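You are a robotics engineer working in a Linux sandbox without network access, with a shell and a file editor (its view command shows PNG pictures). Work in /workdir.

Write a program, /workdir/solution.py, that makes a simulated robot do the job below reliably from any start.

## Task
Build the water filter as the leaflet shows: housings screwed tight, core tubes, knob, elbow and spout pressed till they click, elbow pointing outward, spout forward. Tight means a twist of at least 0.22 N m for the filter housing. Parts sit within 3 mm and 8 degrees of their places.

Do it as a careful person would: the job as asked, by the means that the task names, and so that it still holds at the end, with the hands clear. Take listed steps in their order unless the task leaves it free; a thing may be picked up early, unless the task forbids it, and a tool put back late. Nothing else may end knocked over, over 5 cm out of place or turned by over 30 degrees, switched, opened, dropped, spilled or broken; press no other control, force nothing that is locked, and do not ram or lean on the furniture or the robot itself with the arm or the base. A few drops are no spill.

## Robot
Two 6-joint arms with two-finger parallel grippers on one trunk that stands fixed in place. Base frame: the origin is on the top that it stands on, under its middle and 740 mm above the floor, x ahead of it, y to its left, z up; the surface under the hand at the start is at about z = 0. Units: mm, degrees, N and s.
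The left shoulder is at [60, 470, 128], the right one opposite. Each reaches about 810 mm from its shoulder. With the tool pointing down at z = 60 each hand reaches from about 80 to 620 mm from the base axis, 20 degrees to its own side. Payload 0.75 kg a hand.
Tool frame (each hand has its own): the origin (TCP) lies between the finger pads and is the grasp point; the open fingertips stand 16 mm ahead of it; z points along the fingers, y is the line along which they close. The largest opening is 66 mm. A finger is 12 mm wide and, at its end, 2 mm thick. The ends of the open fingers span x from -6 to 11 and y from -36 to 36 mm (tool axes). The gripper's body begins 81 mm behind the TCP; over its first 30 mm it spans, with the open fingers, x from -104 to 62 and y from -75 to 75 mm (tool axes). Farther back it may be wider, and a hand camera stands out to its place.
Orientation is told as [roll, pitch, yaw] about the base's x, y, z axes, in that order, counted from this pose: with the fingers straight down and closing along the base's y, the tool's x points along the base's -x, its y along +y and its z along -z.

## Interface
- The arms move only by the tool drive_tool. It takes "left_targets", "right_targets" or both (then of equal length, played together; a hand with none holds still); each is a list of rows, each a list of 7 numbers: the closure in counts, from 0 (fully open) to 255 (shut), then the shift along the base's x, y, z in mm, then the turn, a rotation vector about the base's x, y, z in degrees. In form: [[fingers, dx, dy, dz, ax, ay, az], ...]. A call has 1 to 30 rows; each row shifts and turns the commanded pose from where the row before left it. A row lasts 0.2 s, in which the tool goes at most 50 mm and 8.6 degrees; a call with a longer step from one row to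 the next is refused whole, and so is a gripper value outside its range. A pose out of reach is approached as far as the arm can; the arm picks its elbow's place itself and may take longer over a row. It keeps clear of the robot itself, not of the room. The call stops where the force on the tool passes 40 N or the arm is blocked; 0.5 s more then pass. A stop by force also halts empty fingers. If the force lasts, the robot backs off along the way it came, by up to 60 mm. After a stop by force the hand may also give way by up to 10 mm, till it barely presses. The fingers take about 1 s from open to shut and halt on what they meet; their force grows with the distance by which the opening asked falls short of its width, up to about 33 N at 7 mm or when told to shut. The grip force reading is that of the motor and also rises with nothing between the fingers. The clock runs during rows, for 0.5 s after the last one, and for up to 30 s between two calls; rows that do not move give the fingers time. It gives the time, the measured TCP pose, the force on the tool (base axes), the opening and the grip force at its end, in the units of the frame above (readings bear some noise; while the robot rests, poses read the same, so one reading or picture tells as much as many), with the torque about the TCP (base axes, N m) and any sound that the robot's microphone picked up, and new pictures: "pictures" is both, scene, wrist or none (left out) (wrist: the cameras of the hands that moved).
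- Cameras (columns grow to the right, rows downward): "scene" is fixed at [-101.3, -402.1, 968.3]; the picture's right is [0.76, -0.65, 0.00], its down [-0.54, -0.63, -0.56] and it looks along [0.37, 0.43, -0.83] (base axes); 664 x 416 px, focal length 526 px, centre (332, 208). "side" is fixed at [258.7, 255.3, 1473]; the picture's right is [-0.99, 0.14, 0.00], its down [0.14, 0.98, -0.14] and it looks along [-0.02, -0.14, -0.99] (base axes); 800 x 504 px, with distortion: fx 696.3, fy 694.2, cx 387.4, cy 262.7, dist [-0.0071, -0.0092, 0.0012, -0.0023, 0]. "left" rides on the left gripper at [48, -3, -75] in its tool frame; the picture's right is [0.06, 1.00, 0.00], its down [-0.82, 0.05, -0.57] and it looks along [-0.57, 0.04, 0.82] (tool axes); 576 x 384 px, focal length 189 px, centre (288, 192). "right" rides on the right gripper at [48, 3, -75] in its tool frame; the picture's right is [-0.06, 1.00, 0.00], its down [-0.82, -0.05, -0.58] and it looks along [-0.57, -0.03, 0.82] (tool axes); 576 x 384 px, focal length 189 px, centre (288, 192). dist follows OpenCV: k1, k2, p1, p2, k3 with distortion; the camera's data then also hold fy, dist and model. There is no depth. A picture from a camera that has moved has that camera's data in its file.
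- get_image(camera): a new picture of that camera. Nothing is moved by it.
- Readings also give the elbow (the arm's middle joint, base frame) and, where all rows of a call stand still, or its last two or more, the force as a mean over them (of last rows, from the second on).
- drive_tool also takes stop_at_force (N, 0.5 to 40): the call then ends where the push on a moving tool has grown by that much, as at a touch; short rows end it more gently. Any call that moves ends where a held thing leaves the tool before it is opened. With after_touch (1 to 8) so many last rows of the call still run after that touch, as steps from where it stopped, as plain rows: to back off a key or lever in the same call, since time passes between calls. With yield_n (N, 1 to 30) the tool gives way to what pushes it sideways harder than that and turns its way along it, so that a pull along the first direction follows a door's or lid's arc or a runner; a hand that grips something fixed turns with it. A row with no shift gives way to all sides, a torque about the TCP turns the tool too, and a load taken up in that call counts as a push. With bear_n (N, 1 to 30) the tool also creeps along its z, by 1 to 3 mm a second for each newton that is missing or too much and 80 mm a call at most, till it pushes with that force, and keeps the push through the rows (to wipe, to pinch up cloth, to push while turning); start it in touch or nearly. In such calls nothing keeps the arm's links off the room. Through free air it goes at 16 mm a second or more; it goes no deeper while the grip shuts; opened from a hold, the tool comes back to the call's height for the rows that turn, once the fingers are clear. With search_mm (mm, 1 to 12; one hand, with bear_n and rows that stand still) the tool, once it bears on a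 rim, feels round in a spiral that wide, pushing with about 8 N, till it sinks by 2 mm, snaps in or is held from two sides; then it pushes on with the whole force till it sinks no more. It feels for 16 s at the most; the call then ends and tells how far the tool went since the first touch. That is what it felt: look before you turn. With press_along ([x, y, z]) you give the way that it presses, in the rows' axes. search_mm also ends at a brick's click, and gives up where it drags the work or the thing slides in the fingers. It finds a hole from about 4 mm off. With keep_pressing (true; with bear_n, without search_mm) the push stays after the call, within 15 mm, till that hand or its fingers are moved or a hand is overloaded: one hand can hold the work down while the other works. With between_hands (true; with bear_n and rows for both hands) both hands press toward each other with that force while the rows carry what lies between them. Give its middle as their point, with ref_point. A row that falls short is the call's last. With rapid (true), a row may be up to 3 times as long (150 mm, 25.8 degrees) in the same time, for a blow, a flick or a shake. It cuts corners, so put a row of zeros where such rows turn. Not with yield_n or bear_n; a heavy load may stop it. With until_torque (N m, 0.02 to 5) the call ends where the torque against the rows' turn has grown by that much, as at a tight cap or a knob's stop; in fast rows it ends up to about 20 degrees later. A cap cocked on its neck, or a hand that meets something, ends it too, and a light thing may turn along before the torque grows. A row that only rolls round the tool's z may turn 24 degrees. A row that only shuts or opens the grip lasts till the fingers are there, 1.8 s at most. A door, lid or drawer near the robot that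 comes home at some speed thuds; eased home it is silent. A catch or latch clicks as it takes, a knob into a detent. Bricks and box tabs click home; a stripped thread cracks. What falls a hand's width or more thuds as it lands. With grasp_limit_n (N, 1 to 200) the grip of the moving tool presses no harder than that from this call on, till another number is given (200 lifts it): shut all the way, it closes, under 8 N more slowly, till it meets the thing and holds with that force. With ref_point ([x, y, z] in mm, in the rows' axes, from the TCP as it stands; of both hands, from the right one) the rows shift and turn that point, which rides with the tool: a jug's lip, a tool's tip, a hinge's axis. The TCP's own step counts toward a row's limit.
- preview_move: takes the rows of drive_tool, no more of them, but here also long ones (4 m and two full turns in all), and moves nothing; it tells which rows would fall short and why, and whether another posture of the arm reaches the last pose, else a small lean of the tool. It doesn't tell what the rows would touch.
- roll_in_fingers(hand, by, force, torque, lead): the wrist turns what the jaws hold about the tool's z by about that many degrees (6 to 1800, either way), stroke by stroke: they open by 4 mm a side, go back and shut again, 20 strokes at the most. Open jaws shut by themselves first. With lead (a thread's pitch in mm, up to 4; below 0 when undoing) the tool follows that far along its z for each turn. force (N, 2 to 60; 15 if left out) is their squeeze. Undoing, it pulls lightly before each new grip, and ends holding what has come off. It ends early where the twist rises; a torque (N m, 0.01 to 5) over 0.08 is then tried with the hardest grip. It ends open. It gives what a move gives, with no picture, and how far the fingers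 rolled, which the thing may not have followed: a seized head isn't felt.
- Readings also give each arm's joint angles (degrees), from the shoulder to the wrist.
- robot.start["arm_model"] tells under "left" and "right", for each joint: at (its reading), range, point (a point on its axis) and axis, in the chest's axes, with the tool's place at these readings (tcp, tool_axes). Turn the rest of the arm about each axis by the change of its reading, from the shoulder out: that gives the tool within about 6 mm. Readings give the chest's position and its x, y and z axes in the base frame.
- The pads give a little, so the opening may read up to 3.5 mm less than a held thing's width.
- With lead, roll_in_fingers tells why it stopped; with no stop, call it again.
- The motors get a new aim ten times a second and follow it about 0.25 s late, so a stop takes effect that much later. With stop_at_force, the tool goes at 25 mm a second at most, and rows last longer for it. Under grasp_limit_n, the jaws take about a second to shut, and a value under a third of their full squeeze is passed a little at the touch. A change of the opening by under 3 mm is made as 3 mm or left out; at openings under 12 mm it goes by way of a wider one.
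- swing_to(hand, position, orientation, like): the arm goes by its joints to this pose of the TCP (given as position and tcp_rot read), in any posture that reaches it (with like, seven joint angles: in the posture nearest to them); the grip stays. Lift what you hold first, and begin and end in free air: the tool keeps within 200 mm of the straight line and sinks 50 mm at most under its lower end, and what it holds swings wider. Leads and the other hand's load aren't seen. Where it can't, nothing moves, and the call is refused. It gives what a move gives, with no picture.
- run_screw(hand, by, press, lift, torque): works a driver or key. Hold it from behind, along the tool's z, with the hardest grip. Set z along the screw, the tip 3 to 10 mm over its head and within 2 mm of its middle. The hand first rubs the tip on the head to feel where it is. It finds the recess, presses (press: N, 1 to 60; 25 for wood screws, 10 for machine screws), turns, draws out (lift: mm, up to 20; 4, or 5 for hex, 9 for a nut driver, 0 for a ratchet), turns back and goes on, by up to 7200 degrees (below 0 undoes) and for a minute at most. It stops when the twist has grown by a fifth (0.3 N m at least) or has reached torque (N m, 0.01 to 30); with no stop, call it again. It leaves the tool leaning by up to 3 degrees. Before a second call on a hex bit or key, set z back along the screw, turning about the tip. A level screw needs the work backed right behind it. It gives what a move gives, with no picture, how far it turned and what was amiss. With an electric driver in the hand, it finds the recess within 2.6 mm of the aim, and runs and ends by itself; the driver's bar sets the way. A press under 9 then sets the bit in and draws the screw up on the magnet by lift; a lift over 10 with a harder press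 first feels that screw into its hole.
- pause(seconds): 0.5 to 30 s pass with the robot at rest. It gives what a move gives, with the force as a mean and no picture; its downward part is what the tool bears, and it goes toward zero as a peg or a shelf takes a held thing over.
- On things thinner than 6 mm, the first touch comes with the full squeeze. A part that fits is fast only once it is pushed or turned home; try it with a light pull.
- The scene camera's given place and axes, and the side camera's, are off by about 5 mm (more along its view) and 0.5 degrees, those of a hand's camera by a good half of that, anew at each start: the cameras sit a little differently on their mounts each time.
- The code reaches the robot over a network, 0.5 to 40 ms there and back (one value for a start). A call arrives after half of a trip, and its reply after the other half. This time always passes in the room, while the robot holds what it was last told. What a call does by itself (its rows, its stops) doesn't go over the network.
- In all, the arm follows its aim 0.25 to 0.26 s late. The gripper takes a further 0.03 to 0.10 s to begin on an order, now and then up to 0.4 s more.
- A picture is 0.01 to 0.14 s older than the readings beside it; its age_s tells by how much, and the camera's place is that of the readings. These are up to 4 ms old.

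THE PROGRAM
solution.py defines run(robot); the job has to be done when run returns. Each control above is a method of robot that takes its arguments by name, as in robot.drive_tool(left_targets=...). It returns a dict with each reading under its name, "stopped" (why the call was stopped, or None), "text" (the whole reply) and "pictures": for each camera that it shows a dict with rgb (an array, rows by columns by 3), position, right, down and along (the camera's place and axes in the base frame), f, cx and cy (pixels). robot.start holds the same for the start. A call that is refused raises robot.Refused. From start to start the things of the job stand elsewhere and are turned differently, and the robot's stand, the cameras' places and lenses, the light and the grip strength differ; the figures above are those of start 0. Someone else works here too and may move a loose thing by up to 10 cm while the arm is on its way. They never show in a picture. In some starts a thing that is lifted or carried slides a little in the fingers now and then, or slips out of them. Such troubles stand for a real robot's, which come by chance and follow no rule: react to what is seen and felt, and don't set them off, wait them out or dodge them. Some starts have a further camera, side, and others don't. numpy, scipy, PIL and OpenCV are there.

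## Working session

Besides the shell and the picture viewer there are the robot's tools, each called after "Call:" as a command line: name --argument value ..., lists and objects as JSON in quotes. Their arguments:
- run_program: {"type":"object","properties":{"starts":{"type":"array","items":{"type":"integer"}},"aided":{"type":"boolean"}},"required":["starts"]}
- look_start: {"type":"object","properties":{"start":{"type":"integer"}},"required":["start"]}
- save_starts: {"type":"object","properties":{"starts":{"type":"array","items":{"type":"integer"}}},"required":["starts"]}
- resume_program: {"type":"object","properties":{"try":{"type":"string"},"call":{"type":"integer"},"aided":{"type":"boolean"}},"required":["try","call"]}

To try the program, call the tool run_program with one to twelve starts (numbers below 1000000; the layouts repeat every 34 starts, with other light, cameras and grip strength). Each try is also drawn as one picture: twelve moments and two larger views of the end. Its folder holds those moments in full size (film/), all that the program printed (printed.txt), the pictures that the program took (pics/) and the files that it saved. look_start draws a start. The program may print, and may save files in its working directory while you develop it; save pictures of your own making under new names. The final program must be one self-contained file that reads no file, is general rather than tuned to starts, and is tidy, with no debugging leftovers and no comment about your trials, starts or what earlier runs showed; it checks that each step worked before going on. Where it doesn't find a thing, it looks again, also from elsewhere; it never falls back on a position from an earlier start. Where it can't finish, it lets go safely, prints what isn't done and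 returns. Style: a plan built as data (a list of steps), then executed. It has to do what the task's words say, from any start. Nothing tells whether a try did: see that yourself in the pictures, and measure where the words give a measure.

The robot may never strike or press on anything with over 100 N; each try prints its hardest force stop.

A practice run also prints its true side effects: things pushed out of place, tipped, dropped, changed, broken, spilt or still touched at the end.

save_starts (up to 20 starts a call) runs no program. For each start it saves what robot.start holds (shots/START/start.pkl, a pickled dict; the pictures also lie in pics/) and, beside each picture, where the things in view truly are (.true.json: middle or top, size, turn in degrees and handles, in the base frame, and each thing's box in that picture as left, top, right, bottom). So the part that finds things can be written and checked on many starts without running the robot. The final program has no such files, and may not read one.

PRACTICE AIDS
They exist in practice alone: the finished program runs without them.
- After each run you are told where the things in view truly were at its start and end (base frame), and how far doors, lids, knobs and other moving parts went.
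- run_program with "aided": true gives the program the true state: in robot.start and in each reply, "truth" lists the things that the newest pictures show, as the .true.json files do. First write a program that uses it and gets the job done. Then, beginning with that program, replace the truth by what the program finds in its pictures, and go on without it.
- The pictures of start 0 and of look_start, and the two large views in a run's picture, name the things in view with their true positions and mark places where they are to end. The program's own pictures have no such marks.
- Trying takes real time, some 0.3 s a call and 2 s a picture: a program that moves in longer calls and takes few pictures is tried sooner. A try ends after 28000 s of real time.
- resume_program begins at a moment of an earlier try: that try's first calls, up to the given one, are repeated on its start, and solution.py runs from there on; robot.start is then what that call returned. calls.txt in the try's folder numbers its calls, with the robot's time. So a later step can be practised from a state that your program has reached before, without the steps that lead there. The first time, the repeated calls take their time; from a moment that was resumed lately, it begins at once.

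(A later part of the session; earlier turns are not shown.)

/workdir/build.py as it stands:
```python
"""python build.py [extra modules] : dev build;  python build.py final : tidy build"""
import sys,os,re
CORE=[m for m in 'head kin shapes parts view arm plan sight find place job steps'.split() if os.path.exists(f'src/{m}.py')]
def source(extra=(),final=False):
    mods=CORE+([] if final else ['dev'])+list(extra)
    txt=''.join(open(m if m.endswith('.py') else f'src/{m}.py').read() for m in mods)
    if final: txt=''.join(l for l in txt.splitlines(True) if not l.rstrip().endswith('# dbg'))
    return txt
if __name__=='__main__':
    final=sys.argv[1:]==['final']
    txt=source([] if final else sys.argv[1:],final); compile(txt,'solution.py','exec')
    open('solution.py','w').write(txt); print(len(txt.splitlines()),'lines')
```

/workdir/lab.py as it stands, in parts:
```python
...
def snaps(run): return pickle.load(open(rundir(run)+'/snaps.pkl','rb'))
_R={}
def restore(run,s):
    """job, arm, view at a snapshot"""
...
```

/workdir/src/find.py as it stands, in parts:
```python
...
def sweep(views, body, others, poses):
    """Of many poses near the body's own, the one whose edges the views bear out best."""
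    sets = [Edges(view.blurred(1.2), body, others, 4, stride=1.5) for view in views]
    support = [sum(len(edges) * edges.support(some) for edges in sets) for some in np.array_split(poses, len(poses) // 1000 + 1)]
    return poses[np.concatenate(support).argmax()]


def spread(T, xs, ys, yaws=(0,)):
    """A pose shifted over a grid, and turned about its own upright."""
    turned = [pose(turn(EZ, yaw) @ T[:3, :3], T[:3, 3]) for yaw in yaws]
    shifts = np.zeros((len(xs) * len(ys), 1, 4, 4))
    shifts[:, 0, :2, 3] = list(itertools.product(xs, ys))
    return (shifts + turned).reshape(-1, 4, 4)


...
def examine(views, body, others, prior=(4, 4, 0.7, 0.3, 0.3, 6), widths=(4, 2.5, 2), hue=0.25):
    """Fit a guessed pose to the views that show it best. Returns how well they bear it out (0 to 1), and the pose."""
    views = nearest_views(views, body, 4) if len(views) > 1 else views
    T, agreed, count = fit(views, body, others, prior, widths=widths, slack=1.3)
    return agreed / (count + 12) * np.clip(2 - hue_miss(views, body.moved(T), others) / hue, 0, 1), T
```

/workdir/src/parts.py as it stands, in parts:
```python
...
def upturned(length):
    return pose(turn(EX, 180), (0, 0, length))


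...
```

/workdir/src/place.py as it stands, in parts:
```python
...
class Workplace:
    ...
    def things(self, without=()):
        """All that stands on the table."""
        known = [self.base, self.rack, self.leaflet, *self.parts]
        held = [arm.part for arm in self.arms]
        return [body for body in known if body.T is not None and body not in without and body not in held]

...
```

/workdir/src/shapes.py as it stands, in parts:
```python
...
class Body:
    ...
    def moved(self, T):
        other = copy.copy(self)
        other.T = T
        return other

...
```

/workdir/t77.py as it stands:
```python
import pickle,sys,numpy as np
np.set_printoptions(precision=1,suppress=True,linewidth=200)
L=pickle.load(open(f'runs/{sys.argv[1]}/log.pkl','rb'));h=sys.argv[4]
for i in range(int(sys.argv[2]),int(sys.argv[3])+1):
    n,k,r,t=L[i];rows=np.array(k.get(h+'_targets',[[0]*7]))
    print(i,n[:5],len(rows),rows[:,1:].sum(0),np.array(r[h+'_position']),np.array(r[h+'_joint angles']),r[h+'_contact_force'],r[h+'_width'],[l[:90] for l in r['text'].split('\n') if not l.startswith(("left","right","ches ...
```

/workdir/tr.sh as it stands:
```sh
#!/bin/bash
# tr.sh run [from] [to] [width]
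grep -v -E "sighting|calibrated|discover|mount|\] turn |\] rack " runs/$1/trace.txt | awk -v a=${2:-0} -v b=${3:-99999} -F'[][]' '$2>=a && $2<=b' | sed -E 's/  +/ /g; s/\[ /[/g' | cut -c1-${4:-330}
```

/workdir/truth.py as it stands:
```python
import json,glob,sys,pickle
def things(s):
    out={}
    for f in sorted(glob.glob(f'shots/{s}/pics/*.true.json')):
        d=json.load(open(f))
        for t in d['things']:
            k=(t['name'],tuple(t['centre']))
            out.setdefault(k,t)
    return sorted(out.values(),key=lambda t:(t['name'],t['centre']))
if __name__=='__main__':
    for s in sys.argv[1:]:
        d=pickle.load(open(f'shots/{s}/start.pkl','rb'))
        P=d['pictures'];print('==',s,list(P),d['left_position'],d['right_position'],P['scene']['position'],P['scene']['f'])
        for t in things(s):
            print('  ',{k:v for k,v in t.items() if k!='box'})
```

View /workdir/v/a.png

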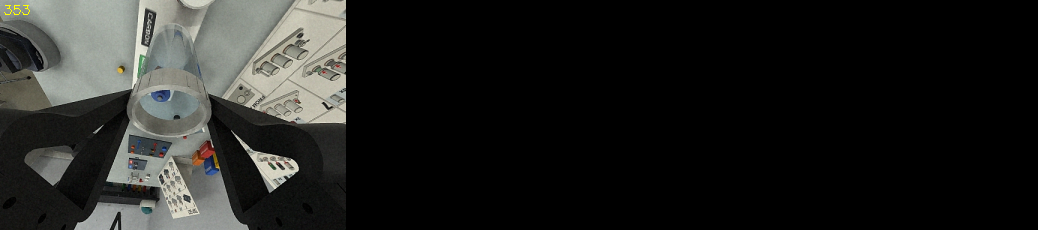

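```bash
cd /workdir && ./tr.sh 026_start31 305 337 170 | grep -v "settle\|TOLD\|sink"; python t77.py 026_start31 349 349 left | cut -c1-200
```

```text
[305] roll 957.05 0.13 54.10 [8.0, -7.3, 17.8]
[313] roll 1019.12 0.09 55.00 [5.3, -4.3, 12.6]
[314] roll 1029.14 0.08 55.00 [8.5, -6.3, 16.5]
[315] roll 1039.24 0.07 55.00 [3.9, -4.9, 13.5]
[316] roll 1049.52 0.06 55.00 [4.8, -4.7, 14.2]
[317] roll 1059.37 0.09 55.00 [8.0, -8.2, 15.8]
[318] roll 1069.30 0.05 55.00 [4.0, -4.5, 14.2]
[319] roll 1079.49 0.08 55.00 [4.0, -4.6, 13.1]
[320] roll 1087.85 0.45 55.00 [0.9, -3.5, 10.2]
[323] base 218 235 [-0.41 1.18 -0.2 0.14 0.04 -0.21]
[323] FITTED sediment housing 0.68 [1.71 -2.16 -1.03 -1.03 -0.54 0. ] [0.68 0.68 0.68]
[323] STEP carbon housing
[324] resync left [-0.51 0.4 3.12] [0.16 -0.26 0.58 -0.11 0.1 0.43] [-0.01 -0.35 0.51 -0. 0.05 0.36]
[324] choose carbon housing right 8.15 72 -60 12 [326.27 -195.86 27.88] [0. 0. 1. 165. -75. 0.]
[326] confirm housing 0.48 [1.37 0.11 -0.1 -0.01 -0. -0.62] [0.48 0.48 0.4 ] 
[327] confirm housing 0.22 [-2.39 -3.35 0.03 0.05 0.02 -0.05] [0.22 0.21 0.18] 
[329] gripped 54.60 33.00 [0.51 0.06 -0.54 -0.16 -0.31 -0.63]
[330] held housing 54.60 SLID 0.30 [-1.05 -0.05 0.07 -0.26 0.66 -0.45] 0.44 [7.51 0.12 -6.37 -0.33 0.78 -0.57]
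[331] held housing 54.60 0.50 [0.05 -0.05 0.11 0.08 -0.08 0.13] 0.49 [0.04 -0.05 0.11 0.08 -0.09 0.13]
[335] stood [0.61 -0.16 1.4 0.09 0.11 -0.13]
[337] opened [0.2 -0. 0. ]
349 drive 12 [  1.6  -2.6 -99.1   0.8   0.3   0.2] [331.8 123.1 242.8] [52.6  6.6  0.  80.  -1.5 79.8  5.6] [-4.0, 5.9, -6.2] 55.0 ['stopped in row 8 (left hand): the force on the tool passed its limi
```

```bash
cd /workdir && cat > t79.py <<'E'
exec(open('lab.py').read())
out=[]
for d in sorted(glob.glob('runs/02[56]*')+glob.glob('runs/021*')):
    run=d[5:];last=-9
    for s in snaps(run):
        if s['tag']!='confirm' or s['parts'][s['part']][0]!='housing' or abs(s['parts'][s['part']][1][2,2])>.5 or s['reach']<10: continue
        j,arm,v=restore(run,s);part=j.parts[s['part']];others=j.things([part]);sh=np.linspace(-14,14,21);r=[]
        for T in (part.T,part.T@upturned(114.5)):
            sw=sweep([v],part.moved(T),others,spread(T,sh,sh,(-8,-4,0,4,8)))
            r.append(max(examine([v],part.moved(G),others,(3,3,1,.3,.3,6),(4,2.5,1.5,1.5))[0] for G in (T,sw)))
        out.append((round(r[0]-r[1],2),round(r[0],2),run,s['n']))
    _R.clear()
out.sort();print(len(out));print(*[(float(a),float(b),c,d) for a,b,c,d in out[:16]],sep='\n');print(np.percentile([o[0] for o in out],[10,25,50,75]))
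E
timeout 560 python t79.py
```

```text
127
(-0.05, 0.53, '026_start57', 469)
(-0.04, 0.08, '025_start16', 378)
(-0.02, 0.48, '026_start31', 326)
(0.02, 0.1, '025_start19', 360)
(0.03, 0.54, '021_start9', 256)
(0.03, 0.71, '021_start9', 465)
(0.04, 0.16, '026_start42', 273)
(0.04, 0.52, '026_start39', 465)
(0.05, 0.5, '025_start26', 366)
(0.05, 0.51, '025_start29', 435)
(0.05, 0.55, '025_start25', 451)
(0.06, 0.46, '025_start29', 256)
(0.06, 0.48, '026_start31', 474)
(0.06, 0.53, '025_start16', 497)
(0.06, 0.61, '026_start31', 427)
(0.06, 0.61, '026_start37', 338)
[0.06 0.09 0.12 0.16]
```

```bash
cd /workdir && ./tr.sh 026_start67 745 792 170 | grep -v "TOLD\|sink"; grep "discover spout\|leaning" runs/026_start67/trace.txt | cut -c1-150
```

```text
[752] enter elbow [0.56 -0.66 52.22 -0.22 -0.44 0. ]
[753] pressed 6 [-0.92 0.31 49.05 0.16 -0.11 -0.07] [1.4, -4.5, 8.1] 
[754] pressed 6 [-0.8 0.18 48.88 0.13 -0.21 -0.06] [2.7, -6.4, 14.1] 
[755] pressed 10 [-0.32 -0.53 48.11 -0.11 -0.35 -0.05] [7.0, -12.6, 17.3] heard: snap
[757] opened [0.38 1.44 0.07]
[758] base 138 175 [-0.34 -0.42 0.93 -0.29 -0.11 -0.1 ]
[758] FITTED elbow 0.56 [0.04 -0.42 -0.12 -0.02 -0.24 0.96] [0.56 0.56]
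[758] STEP spout
[759] resync left [0.01 0.21 1.52] [0.12 -0.45 0.41 -0.15 0.01 0.05] [0.05 -0.25 0.09 0.1 0.01 0.29]
[759] choose spout left 22.29 65 -90 7 [427.63 177.17 40.78] [0.34 0.93 -0.17 121.69 -144.28 32.78]
[760] confirm spout 0.51 [2.28 -0.38 -1.12 -1.4 0.53 1.09] [0.51 0.48] leans
[761] confirm spout 0.48 [-0.02 0.75 -2.1 1.23 1.23 -0.72] [0.48 0.43 0.32] leans
[761] settle 0 [0.36 0.33 -2.77 1.14 1.3 -0.82]
[762] settle 1 [0.05 -0.18 -3.55 0.75 0.6 -0.49]
[763] settle 2 [0.36 -0.6 -2.41 0.69 0.38 -0.47]
[764] settle 3 [-0.3 -0.08 0.63 0.54 0.14 -0.43]
[765] gripped 0.00 22.40 [-1.88 0.47 -0.93 0.55 0.05 -0.48]
[767] opened [0. 0.1 0. ]
[768] TROUBLE spout the fingers missed the spout
[771] resync left [-0.01 -0.22 0.8 ] [0.04 0.47 0.28 -0.17 0.24 0.02] [0.03 0.13 -0.33 0.07 0.03 0.23]
[771] choose spout left 26.57 45 -90 7 [430.29 177.32 40.26] [0.33 0.92 -0.2 122.22 -144.02 32.26]
[772] confirm spout 0.47 [-0.68 -4.84 -0.66 -0.89 0.37 7.32] [0.47 0.43 0.34] leans
[772] choose spout left 26.49 45 -90 7 [432.15 166.05 40.9 ] [0.21 0.95 -0.21 129.06 -145.03 32.9 ]
[773] confirm spout 0.51 [-1.28 -0.12 1.08 1.2 -0.49 -0.3 ] [0.51 0.49] leans
[774] confirm spout 0.41 [0.02 0.18 0.1 0.86 0.62 -0.24] [0.41 0.41 0.29] leans
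[774] settle 0 [-0.91 -0.21 2.12 1.03 0.53 -0.4 ]
[775] settle 1 [-1.57 0.69 -2.08 0.5 0.68 -0.54]
[776] settle 2 [1.01 -0.73 0.81 0.26 0.17 -0.42]
[777] gripped 0.00 22.70 [1.2 -0.94 1.01 0.26 0.17 -0.41]
[779] opened [0.68 -0.42 -0.28]
[780] TROUBLE spout the fingers missed the spout
[783] resync left [0.3 -0.33 2.42] [0.03 0.23 -0.05 -0.16 0.19 0.05] [-0.04 -0.22 0.1 0.03 0.17 0.37]
[783] choose spout left 30.43 45 -90 7 [430.7 166.12 40.41] [0.21 0.96 -0.21 128.96 -145.19 32.41]
[784] confirm spout 0.50 [0.58 -0.23 0.73 -0.38 0.22 0.05] [0.5 0.48] leans
[785] confirm spout 0.44 [-0.31 0.16 0.33 0.89 0.06 -0.24] [0.44 0.44 0.33] leans
[785] settle 0 [-1.02 1.12 -2.03 1.05 0.32 0.04]
[786] settle 1 [-1.12 1.22 -2.03 1.05 0.32 0.04]
[787] settle 2 [-0.47 -0.01 -1.55 0.64 0.19 -0.44]
[788] gripped 0.00 22.40 [-0.1 -0.83 -0.66 0.46 0.13 -0.48]
[790] opened [-0.1 0. 0. ]
[791] TROUBLE spout the fingers missed the spout
[28] discover spout [(0.35, 474, 188, 18), (0.24, 640, -239, 11)] [0.35 0.24 0.2  0.17 0.15 0.14 0.12 0.11]
[31] leaning 0.59 [  0.98   0.16  -0.09 423.17 176.33  26.06]
[31] discover spout [] [0.49 0.38 0.19 0.19 0.18 0.15 0.13 0.08]
[32] leaning 0.51 [  0.98   0.17  -0.12 422.09 175.92  27.78]
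[32] leaning 0.37 [ -0.01  -1.    -0.01 384.88  44.89  18.7 ]
[32] discover spout [] [0.41 0.38 0.27 0.23 0.18 0.15 0.14 0.13]
[33] leaning 0.49 [  0.96   0.17  -0.2  422.74 176.2   32.03]
[33] leaning 0.27 [ -0.97   0.11  -0.24 462.67 172.42  27.27]
[33] discover spout [] [0.39 0.33 0.19 0.19 0.17 0.15 0.12 0.09]
[34] leaning 0.66 [  0.97   0.17  -0.17 427.63 177.17  30.08]
[34] leaning 0.28 [ -0.98   0.14  -0.17 462.88 172.47  27.34]
[34] discover spout [(0.56, 481, 193, 29)] [0.56 0.29 0.18 0.18 0.16 0.15 0.13 0.1 ]
```

```bash
cd /workdir && wc -l src/*.py && cat src/place.py
```

```text
   255 src/arm.py
    69 src/dev.py
    39 src/dev0.py
    51 src/dv.py
   187 src/find.py
     9 src/head.py
   643 src/job.py
   135 src/kin.py
   148 src/parts.py
   344 src/place.py
   241 src/plan.py
   172 src/shapes.py
    93 src/sight.py
    34 src/steps.py
   186 src/view.py
  2606 total


# ---------------------------------------------------------------- the work place

BASE_LOOKS = [(0, 40, 210, 0), (50, 90, 180, 15), (90, 10, 210, -10), (0, -20, 230, -15),
              (-50, 100, 180, 20), (-90, 10, 210, -10), (0, 160, 180, 30)]
TABLE_LOOKS = [((300, 430), -80, 0, 240, -8), ((400, 290), -50, 20, 230, 0), ((130, 220), 0, 0, 230, -8), ((420, 130), 30, 20, 230, 0)]
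SEARCH_ORDER = ("ring", "tube", "housing", "green cartridge", "black cartridge", "white cartridge",
                "disc", "valve", "strainer", "knob", "elbow", "spout")
OUTER_LOOK = ((300, 600), 60, 20, 230, 0)
SIGHT = turn(EY, -10) @ EZ


class Failure(Exception):
    """A step did not work out."""


class Workplace:
    """What is known of the table and of the cameras that look at it."""

    def __init__(self, robot):
        self.robot = robot
        self.arms = [Arm(robot, hand) for hand in HANDS]
        self.fixtures = robot_fixtures(self.arms)
        self.base, self.rack = Body("base", base_solids()), Body("rack", rack_solids())
        self.leaflet = Body("leaflet", leaflet_solids())
        self.parts, self.surroundings = [], []
        self.white, self.chance = {}, np.random.default_rng(0)

    def things(self, without=()):
        """All that stands on the table."""
        known = [self.base, self.rack, self.leaflet, *self.parts]
        held = [arm.part for arm in self.arms]
        return [body for body in known if body.T is not None and body not in without and body not in held]

    def standing(self, without=()):
        """All that a hand has to keep clear of, but for the other arm."""
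        return self.things(without) + self.fixtures + self.surroundings

    def obstacles(self, arm):
        return self.standing() + [other.body() for other in self.arms if other is not arm]

    def parking(self, arm):
        return hand_pose((290, arm.kin.shoulder[1] + 30 * arm.side, 290))

    def busy(self):
        """The arms that are not parked."""
        return [arm for arm in self.arms if arm.part or np.linalg.norm(arm.T[:3, 3] - self.parking(arm)[:3, 3]) > 40]

    def park(self, arms):
        for arm in self.busy():
            if arm in arms:
                arm.follow(route(arm, self.parking(arm), self.obstacles(arm)))

    def nearest_arm(self, point):
        """The arm that gets most easily to a point."""
        return min(self.arms, key=lambda arm: abs(np.linalg.norm(point[:2] - arm.kin.shoulder[:2]) - 330))

    def go(self, arm, goal, picture=False):
        """Move an arm through free air, with the other one out of its way."""
        self.park([other for other in self.arms if other is not arm])
        arm.follow(route(arm, goal, self.obstacles(arm)), picture)

    def view(self, camera, reply):
        """A picture with its true camera pose. The robot is blanked out, unless a held part may be in front of it."""
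        arm = next((arm for arm in self.arms if arm.hand == camera), None)
        view = View(reply["pictures"][camera], arm and arm.T @ arm.mount, self.white.get(camera, (100, 100, 100)))
        if not (arm and arm.part):
            hide_bodies(view, self.fixtures + [other.body() for other in self.arms if other is not arm])
        if arm:
            hide_fingers(view, arm.T, arm.width)
            view.arm, view.readings = arm, arm.q - arm.offset
        return view

    def look_at(self, arm, point, bearing, back, height, tilt):
        """A hand camera's view of a point, from a bearing that is counted from the way the arm reaches there."""
        shoulder = arm.kin.shoulder[:2]
        facing = (turn(EZ, heading(point - shoulder) + bearing * arm.side) @ EX)[:2]
        place = np.clip(point - back * facing, (120, -600), (450, 600))
        for radius in sorted(range(200, 520, 20), key=lambda r: abs(r - np.linalg.norm(place - shoulder))):
            p = shoulder + radius * unit(place - shoulder)
            goal = hand_pose((*p, height), heading(place + 120 * facing - p), tilt)
            q = arm.kin.inverse(goal)
            if (arm.allows(q) and q[2] > 35 and self_clearance(arm, goal[None], q[None])[0] > 15
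                    and clearances(self.fixtures, goal[None], hand_spheres(FULL_OPENING), arm).min() > 20):
                arm.open_to(0 if arm.part else FULL_OPENING)
                self.go(arm, goal, picture=True)
                return [self.view(arm.hand, arm.reply)]
        return []

    def close_looks(self, point, distance, count):
        """Some views of a point, each from a new side, with the fingers out of the line of sight."""
        turned = np.array([hand_pose((0, 0, 0), facing, tilt) for facing in range(0, 360, 20) for tilt in (-30, -15, 0, 12, 24, 36)])
        goals, sights = at(*point) @ turned @ at(*-distance * SIGHT - self.arms[0].mount[:3, 3]), turned[:, :3, :3] @ SIGHT
        costs = np.array([np.where(clearances(self.standing(), goals, hand_spheres(FULL_OPENING), arm).min(1) > 15,
                                   pose_costs(arm, goals, FULL_OPENING, 0, self.standing()), np.inf) for arm in self.arms])
        for _ in range(count if np.isfinite(costs.min()) else 0):
            side, best = np.unravel_index(costs.argmin(), costs.shape)
            arm = self.arms[side]
            arm.open_to(FULL_OPENING)
            self.go(arm, goals[best], picture=True)
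            yield self.view(arm.hand, arm.reply)
            costs += 6 * np.exp(18 * (sights @ sights[best] - 1)) + 2 * np.maximum(goals[:, :3, 1] @ goals[best, :3, 1], 0) ** 4
            costs[1 - side] += 2

    def fixed_views(self):
        views = []
        for camera in ("scene", "side"):
            if camera in self.robot.start["pictures"]:
                view = self.view(camera, self.robot.get_image(camera=camera))
                view.balance(table_colour([view]))
                views.append(view)
        return views

    def survey(self):
        for arm in self.arms:
            arm.swing(self.parking(arm))
        fixed = self.fixed_views()
        likeness, self.base.T = candidates(Overhead(fixed, step=5), self.base.moved(np.eye(4)), range(0, 360, 5), 1)[0]
        trace("base", likeness, self.base.T[:3, 3], heading(self.base.T[:3, 0]))  # dbg
        views, of_base = list(fixed), []
        for arm in self.arms:
            own = []
            for point, *look in [OUTER_LOOK] * int(arm.side > 0) + TABLE_LOOKS:
                own += self.look_at(arm, np.array(point) * (1, arm.side), *look)
            for look in BASE_LOOKS:
                of_base += self.look_at(arm, self.base.T[:2, 3], *look)
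            own += [view for view in of_base if view.arm is arm]
            self.white[arm.hand] = table_colour(own)
            for view in own:
                view.balance(self.white[arm.hand])
            arm.mount = fit_mount(own, arm.mount, arm.width)
            views += own
        sightings = []
        for view in of_base:
            arm = view.arm
            view.T = arm.kin.forward(view.readings + arm.offset) @ arm.mount
            T, agreed, count = locate(view, self.base, [], 30 if sum(s[0] is arm for s in sightings) < 3 else 12)
            trace("sighting", arm.hand, int(agreed), count, difference(T, self.base.T))  # dbg
            if count > 100 and agreed > 0.62 * count:
                sightings.append((arm, view.readings, inv(view.T) @ T))
                self.base.T = calibrate(self.arms, self.base, sightings)
        for view in views[len(fixed):]:
            view.T = view.arm.kin.forward(view.readings + view.arm.offset) @ view.arm.mount
        for view in fixed:
            T = fit([view], self.base, [], (5, 5, 8, 0.5, 0.5, 0.5), widths=(7, 5, 3, 2, 1.5),
                    place=lambda x: view.T @ inv(nudged(view.T, x)) @ self.base.T)[0]
            view.T = self.base.T @ inv(T) @ view.T
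        return views

    def find_furniture(self, views):
        """Find the rack and the leaflet."""
        overhead = Overhead(views, step=5)
        overhead.explain([self.base])
        guesses = candidates(overhead, self.rack.moved(np.eye(4)), range(0, 180, 5), 2)
        tried = [examine(views, self.rack.moved(T @ spun(half)), [self.base], (8, 8, 0.5, 0.2, 0.2, 3), (7, 4, 2.5, 2))
                 for _, T in guesses for half in (0, 180)]
        score, self.rack.T = max(tried, key=lambda found: found[0])
        guess = self.leaflet.moved(at(545, 80))
        poses = spread(guess.T, range(-90, 91, 6), range(-300, 301, 8), range(-10, 11, 5))
        guess.T = sweep(views[:2] + nearest_views(views[2:], guess, 3), guess, [], poses)
        self.leaflet.T = examine(views, guess, [], (8, 8, 0.5, 0.2, 0.5, 3))[1]
        trace("rack", score, self.rack.T[:3, 3], heading(self.rack.T[:3, 0]), "leaflet", self.leaflet.T[:3, 3])  # dbg

    def move(self, body, T):
        """Note a new pose of the base or the rack, and of the parts that it bears."""
        for part in self.parts:
            borne = body.solids[0].gap(apply(inv(body.T), [(*part.middle[:2], 4)]))[0] < 0
            if part.seat is not None and body is self.base:
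                part.T = T @ part.seat
            elif borne and part in self.things():
                part.T = T @ inv(body.T) @ part.T
        body.T = T

    def find_again(self, arm, body):
        """Look for the base or the rack round the place where it stood."""
        views = [view for look in BASE_LOOKS[:3] for view in self.look_at(arm, body.T[:2, 3], *look[:2], 240, look[3])]
        shifts, seated = np.arange(-112, 113, 4.0), [part for part in self.parts if part.seat is not None and body is self.base]
        guess = sweep(views[:2], body, seated, spread(body.T, shifts, shifts, np.arange(-30, 31, 2.0)))
        seated = [part.moved(guess @ part.seat) for part in seated]
        score, T = examine(views, body.moved(guess), seated, (5, 5, 0.5, 0.2, 0.2, 3), (7, 4, 2.5, 2))
        trace("again", body.name, score, difference(T, body.T))  # dbg
        if score > 0.35:
            self.move(body, at(*T[:2, 3]) @ spun(heading(T[:3, 0])))

    def level(self, point):
        """Height of the top that lies under a point."""
        for body, top in ((self.base, BASE_TOP), (self.rack, RACK_TOP)):
            if body.solids[0].gap(apply(inv(body.T), [(point[0], point[1], top - 3)]))[0] < 0:
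                return top
        return 0.0

    def remote(self, point):
        """Whether a point is out of the arms' reach, or among the things round the work."""
        far = min(np.linalg.norm(point - arm.kin.shoulder) for arm in self.arms) > 640
        return far or self.surroundings[0].gap(point[None] * (1, 1, 0))[0] < 1

    def racked(self, kind):
        """Where the rack holds parts of a kind."""
        return [self.rack.T @ at(*place) for place in RACK_PLACES.get(kind.name, [])]

    def resting(self, overhead, kind, rest, count):
        """Where parts of a kind seem to rest in some way, each with its likeness."""
        upright = abs(rest[2, 2]) > 0.9
        turns = [0] if upright and (kind.round or kind.tall) else ALL_TURNS
        part = Body(kind.name, kind.solids[:1] if upright and kind.tall else kind.solids, rest)
        return [(likeness, at(0, 0, self.level(apply(T, part.centre))) @ T)
                for likeness, T in candidates(overhead, part, turns, count) if likeness > 0.25]

    def bends(self, views, kind, T, others, reach=0.0):
        """For turns all round, how well some views bear out the bend of a spout that stands within reach of T, and its pose."""
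        bend, others = Body(kind.name, kind.solids[2:]), others + [Body(kind.name, kind.solids[:2], T)]
        guesses, shifts = [T @ spun(yaw) for yaw in range(0, 360, 10)], np.arange(-reach, reach + 0.1, 1.5)
        if reach:
            guesses = [sweep(views, bend.moved(guess), others, spread(guess, shifts, shifts, (-3, 0, 3))) for guess in guesses]
        return [examine(views, bend.moved(guess), others, (2, 2, 0.5, 0.2, 0.2, 6)) for guess in guesses]

    def weigh_standing(self, views, kind, guess):
        """How well some views bear out a standing spout, by its stem and then by its bend, and its pose."""
        stem, shifts = Body(kind.name, kind.solids[:2], guess), np.arange(-6, 6.1, 1.5)
        near = nearest_views(views, stem, 4)
        if near:
            stem.T = sweep(near, stem, self.things(), spread(guess, shifts, shifts))
        score, T = examine(near, stem, self.things(), (4, 4, 0.7, 0.3, 0.3, 0.02))
        if score < 0.4:
            return score / 2, T
        above, turned = max(self.bends(views, kind, T, self.things()), key=lambda option: option[0])
        return (score + above) / 2, at(*T[:2, 3], guess[2, 3]) @ spun(heading(turned[:3, 0]))

    def weigh(self, views, kind, likeness, guess):
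        """How well some views bear out a guessed part, and its refined pose."""
        if is_shiny(kind.solids[0]):
            if guess[2, 2] > 0.9:
                score, T = self.weigh_standing(views, kind, guess)
            else:
                score, T = examine(views, Part(kind, guess), self.things(), (6, 6, 0.7, 0.5, 0.5, 8))
            return score + 0.8 * np.clip(likeness - 0.55, -0.1, 0.15), T
        tried = [examine(views, Part(kind, guess), self.things())]
        if not kind.round and 0.18 < tried[0][0] < 0.6:
            tried += [examine(views, Part(kind, guess @ spun(yaw)), self.things()) for yaw in range(30, 360, 30)]
        return max(tried, key=lambda option: option[0])

    def leaning(self, views, kind, flat):
        """The same for a part that may lean on something, from its pose as if it did not."""
        part, tried = Part(kind, flat), []
        for way, lean in itertools.product(TURNS[::3, :3, 0], (15, 35)):
            guess = nudged(flat, np.r_[0, 0, 0, lean * way], part.centre)
            guess = at(0, 0, lowest(part, flat) - lowest(part, guess)) @ guess
            tried.append(examine(views, part.moved(guess), self.things(), (5, 5, 3, 8, 8, 6), (6, 4, 2.5, 2)))
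        score, T = max(tried, key=lambda option: option[0])
        trace("leaning", score, T[:3, 2:].T.ravel())  # dbg
        return score - 0.1, at(0, 0, max(lowest(part, flat) - lowest(part, T), 0)) @ T

    def best_apart(self, kind, tried, least):
        """The best of some scored poses, as parts that are not in each other's way or in that of known ones."""
        found = []
        for score, T in sorted(tried, key=lambda option: -option[0]):
            part = Part(kind, T)
            rivals = [other for other in self.parts if other in self.things()] + [other for _, other in found]
            if score > least and not any(overlap(part, rival) for rival in rivals):
                found.append((score, part))
        return found

    def discover(self, overhead, kind, wanted, least=0.38, fallen=False):
        """Add up to so many parts of a kind, from those that the views show and that are not yet known."""
        tried = []

        def sure():
            return len(self.best_apart(kind, tried, 0.62)) >= wanted

        for rest in [None] + kind.rests:
            guesses = [(0.55, T) for T in self.racked(kind)] if rest is None else self.resting(overhead, kind, rest, wanted + 8)
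            for likeness, guess in guesses:
                if not sure():
                    score, T = self.weigh(overhead.views, kind, likeness, guess)
                    tried.append((score * (1.35 if rest is None and kind.round else 0.6 if self.remote(Part(kind, T).middle) else 1), T))
            if sure():
                break
        for score, part in self.best_apart(kind, tried, 0.15)[:2] if fallen else ():
            tried += [self.leaning(overhead.views, kind, part.T)] if score < 0.72 and not (kind.tall and part.T[2, 2] > 0.9) else []
        found = self.best_apart(kind, tried, least)
        trace("discover", kind.name, [(round(float(a), 2), *p.middle.round().astype(int).tolist()) for a, p in found[:5]], np.sort([a for a, _ in tried])[::-1][:8])  # dbg
        parts = [part for _, part in found[:wanted]]
        self.parts += parts
        overhead.explain(parts)
        return parts

    def find_parts(self, views, needed):
        overhead = Overhead(views)
        overhead.explain(self.things() + self.fixtures)
        self.surroundings = [Surroundings(overhead), *behind_leaflet(self.leaflet.T)]
        overhead.explain_surroundings()
        for name in SEARCH_ORDER:
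            if is_shiny(KINDS[name].solids[0]):
                self.follow_up(overhead, KINDS[name])
            else:
                self.discover(overhead, KINDS[name], needed.count(name))

    def see_turn(self, part):
        """The pose of the standing spout, with the turn that its bend shows from above; None if that does not show."""
        views = []
        for view in self.close_looks(apply(part.T, (15, 0, 115)), 175, 3):
            views.append(view)
            keep("turn", self, view.arm, part=self.parts.index(part))  # dbg
            tried = self.bends(views, part.kind, part.T, self.things([part]), 6.0)
            score, T = max(tried, key=lambda option: option[0])
            rival = max(other for other, U in tried if angle(U[:3, 0], T[:3, 0]) > 30)
            trace("see_turn", score, rival, wrap(heading(T[:3, 0]) - heading(part.T[:3, 0])), difference(T, part.T, (20, 0, 110))[:3])  # dbg
            if score > (max(0.35, rival + 0.05) if angle(T[:3, 0], part.T[:3, 0]) < 30 else max(0.42, rival + 0.14)):
                return at(*part.T[:3, 3]) @ spun(heading(T[:3, 0]))
        return None

    def search_near(self, kind, point):
        """Look for a part within about a hand's length of a point."""
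        views = []
        for view in self.close_looks(point[:2], 270, 5):
            views.append(view)
            keep("near", self, view.arm, kind=kind.name, point=point)  # dbg
            if len(views) > 1:
                overhead = Overhead(views, (point[:2] - 200, point[:2] + 200))
                overhead.explain(self.things() + self.fixtures)
                for part in self.discover(overhead, kind, 1, 0.55 if len(views) < 4 else 0.42, fallen=True):
                    return part
        return None

    def follow_up(self, overhead, kind):
        """Look closely at the places where distant views show even faint signs of a part, and round its place in the rack."""
        guesses = self.discover(overhead, kind, 3, 0.2)
        self.parts = [part for part in self.parts if part not in guesses]
        points = [guess.middle for guess in guesses] + [T[:3, 3] for T in self.racked(kind)[-1:]]
        return next(filter(None, (self.search_near(kind, point) for point in points)), None)

    def search_table(self, kind):
        """Look for a part all over the table."""
        views = []
        for arm in self.arms:
            for point, *look in [OUTER_LOOK] * int(arm.side > 0) + TABLE_LOOKS:
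                views += self.look_at(arm, np.array(point) * (1, arm.side) + self.chance.uniform(-40, 40, 2), *look)
            views += self.look_at(arm, self.base.T[:2, 3], *BASE_LOOKS[0])
        self.park(self.arms)
        overhead = Overhead(self.fixed_views() + views)
        overhead.explain(self.things() + self.fixtures)
        overhead.explain_surroundings()
        return self.follow_up(overhead, kind)
```

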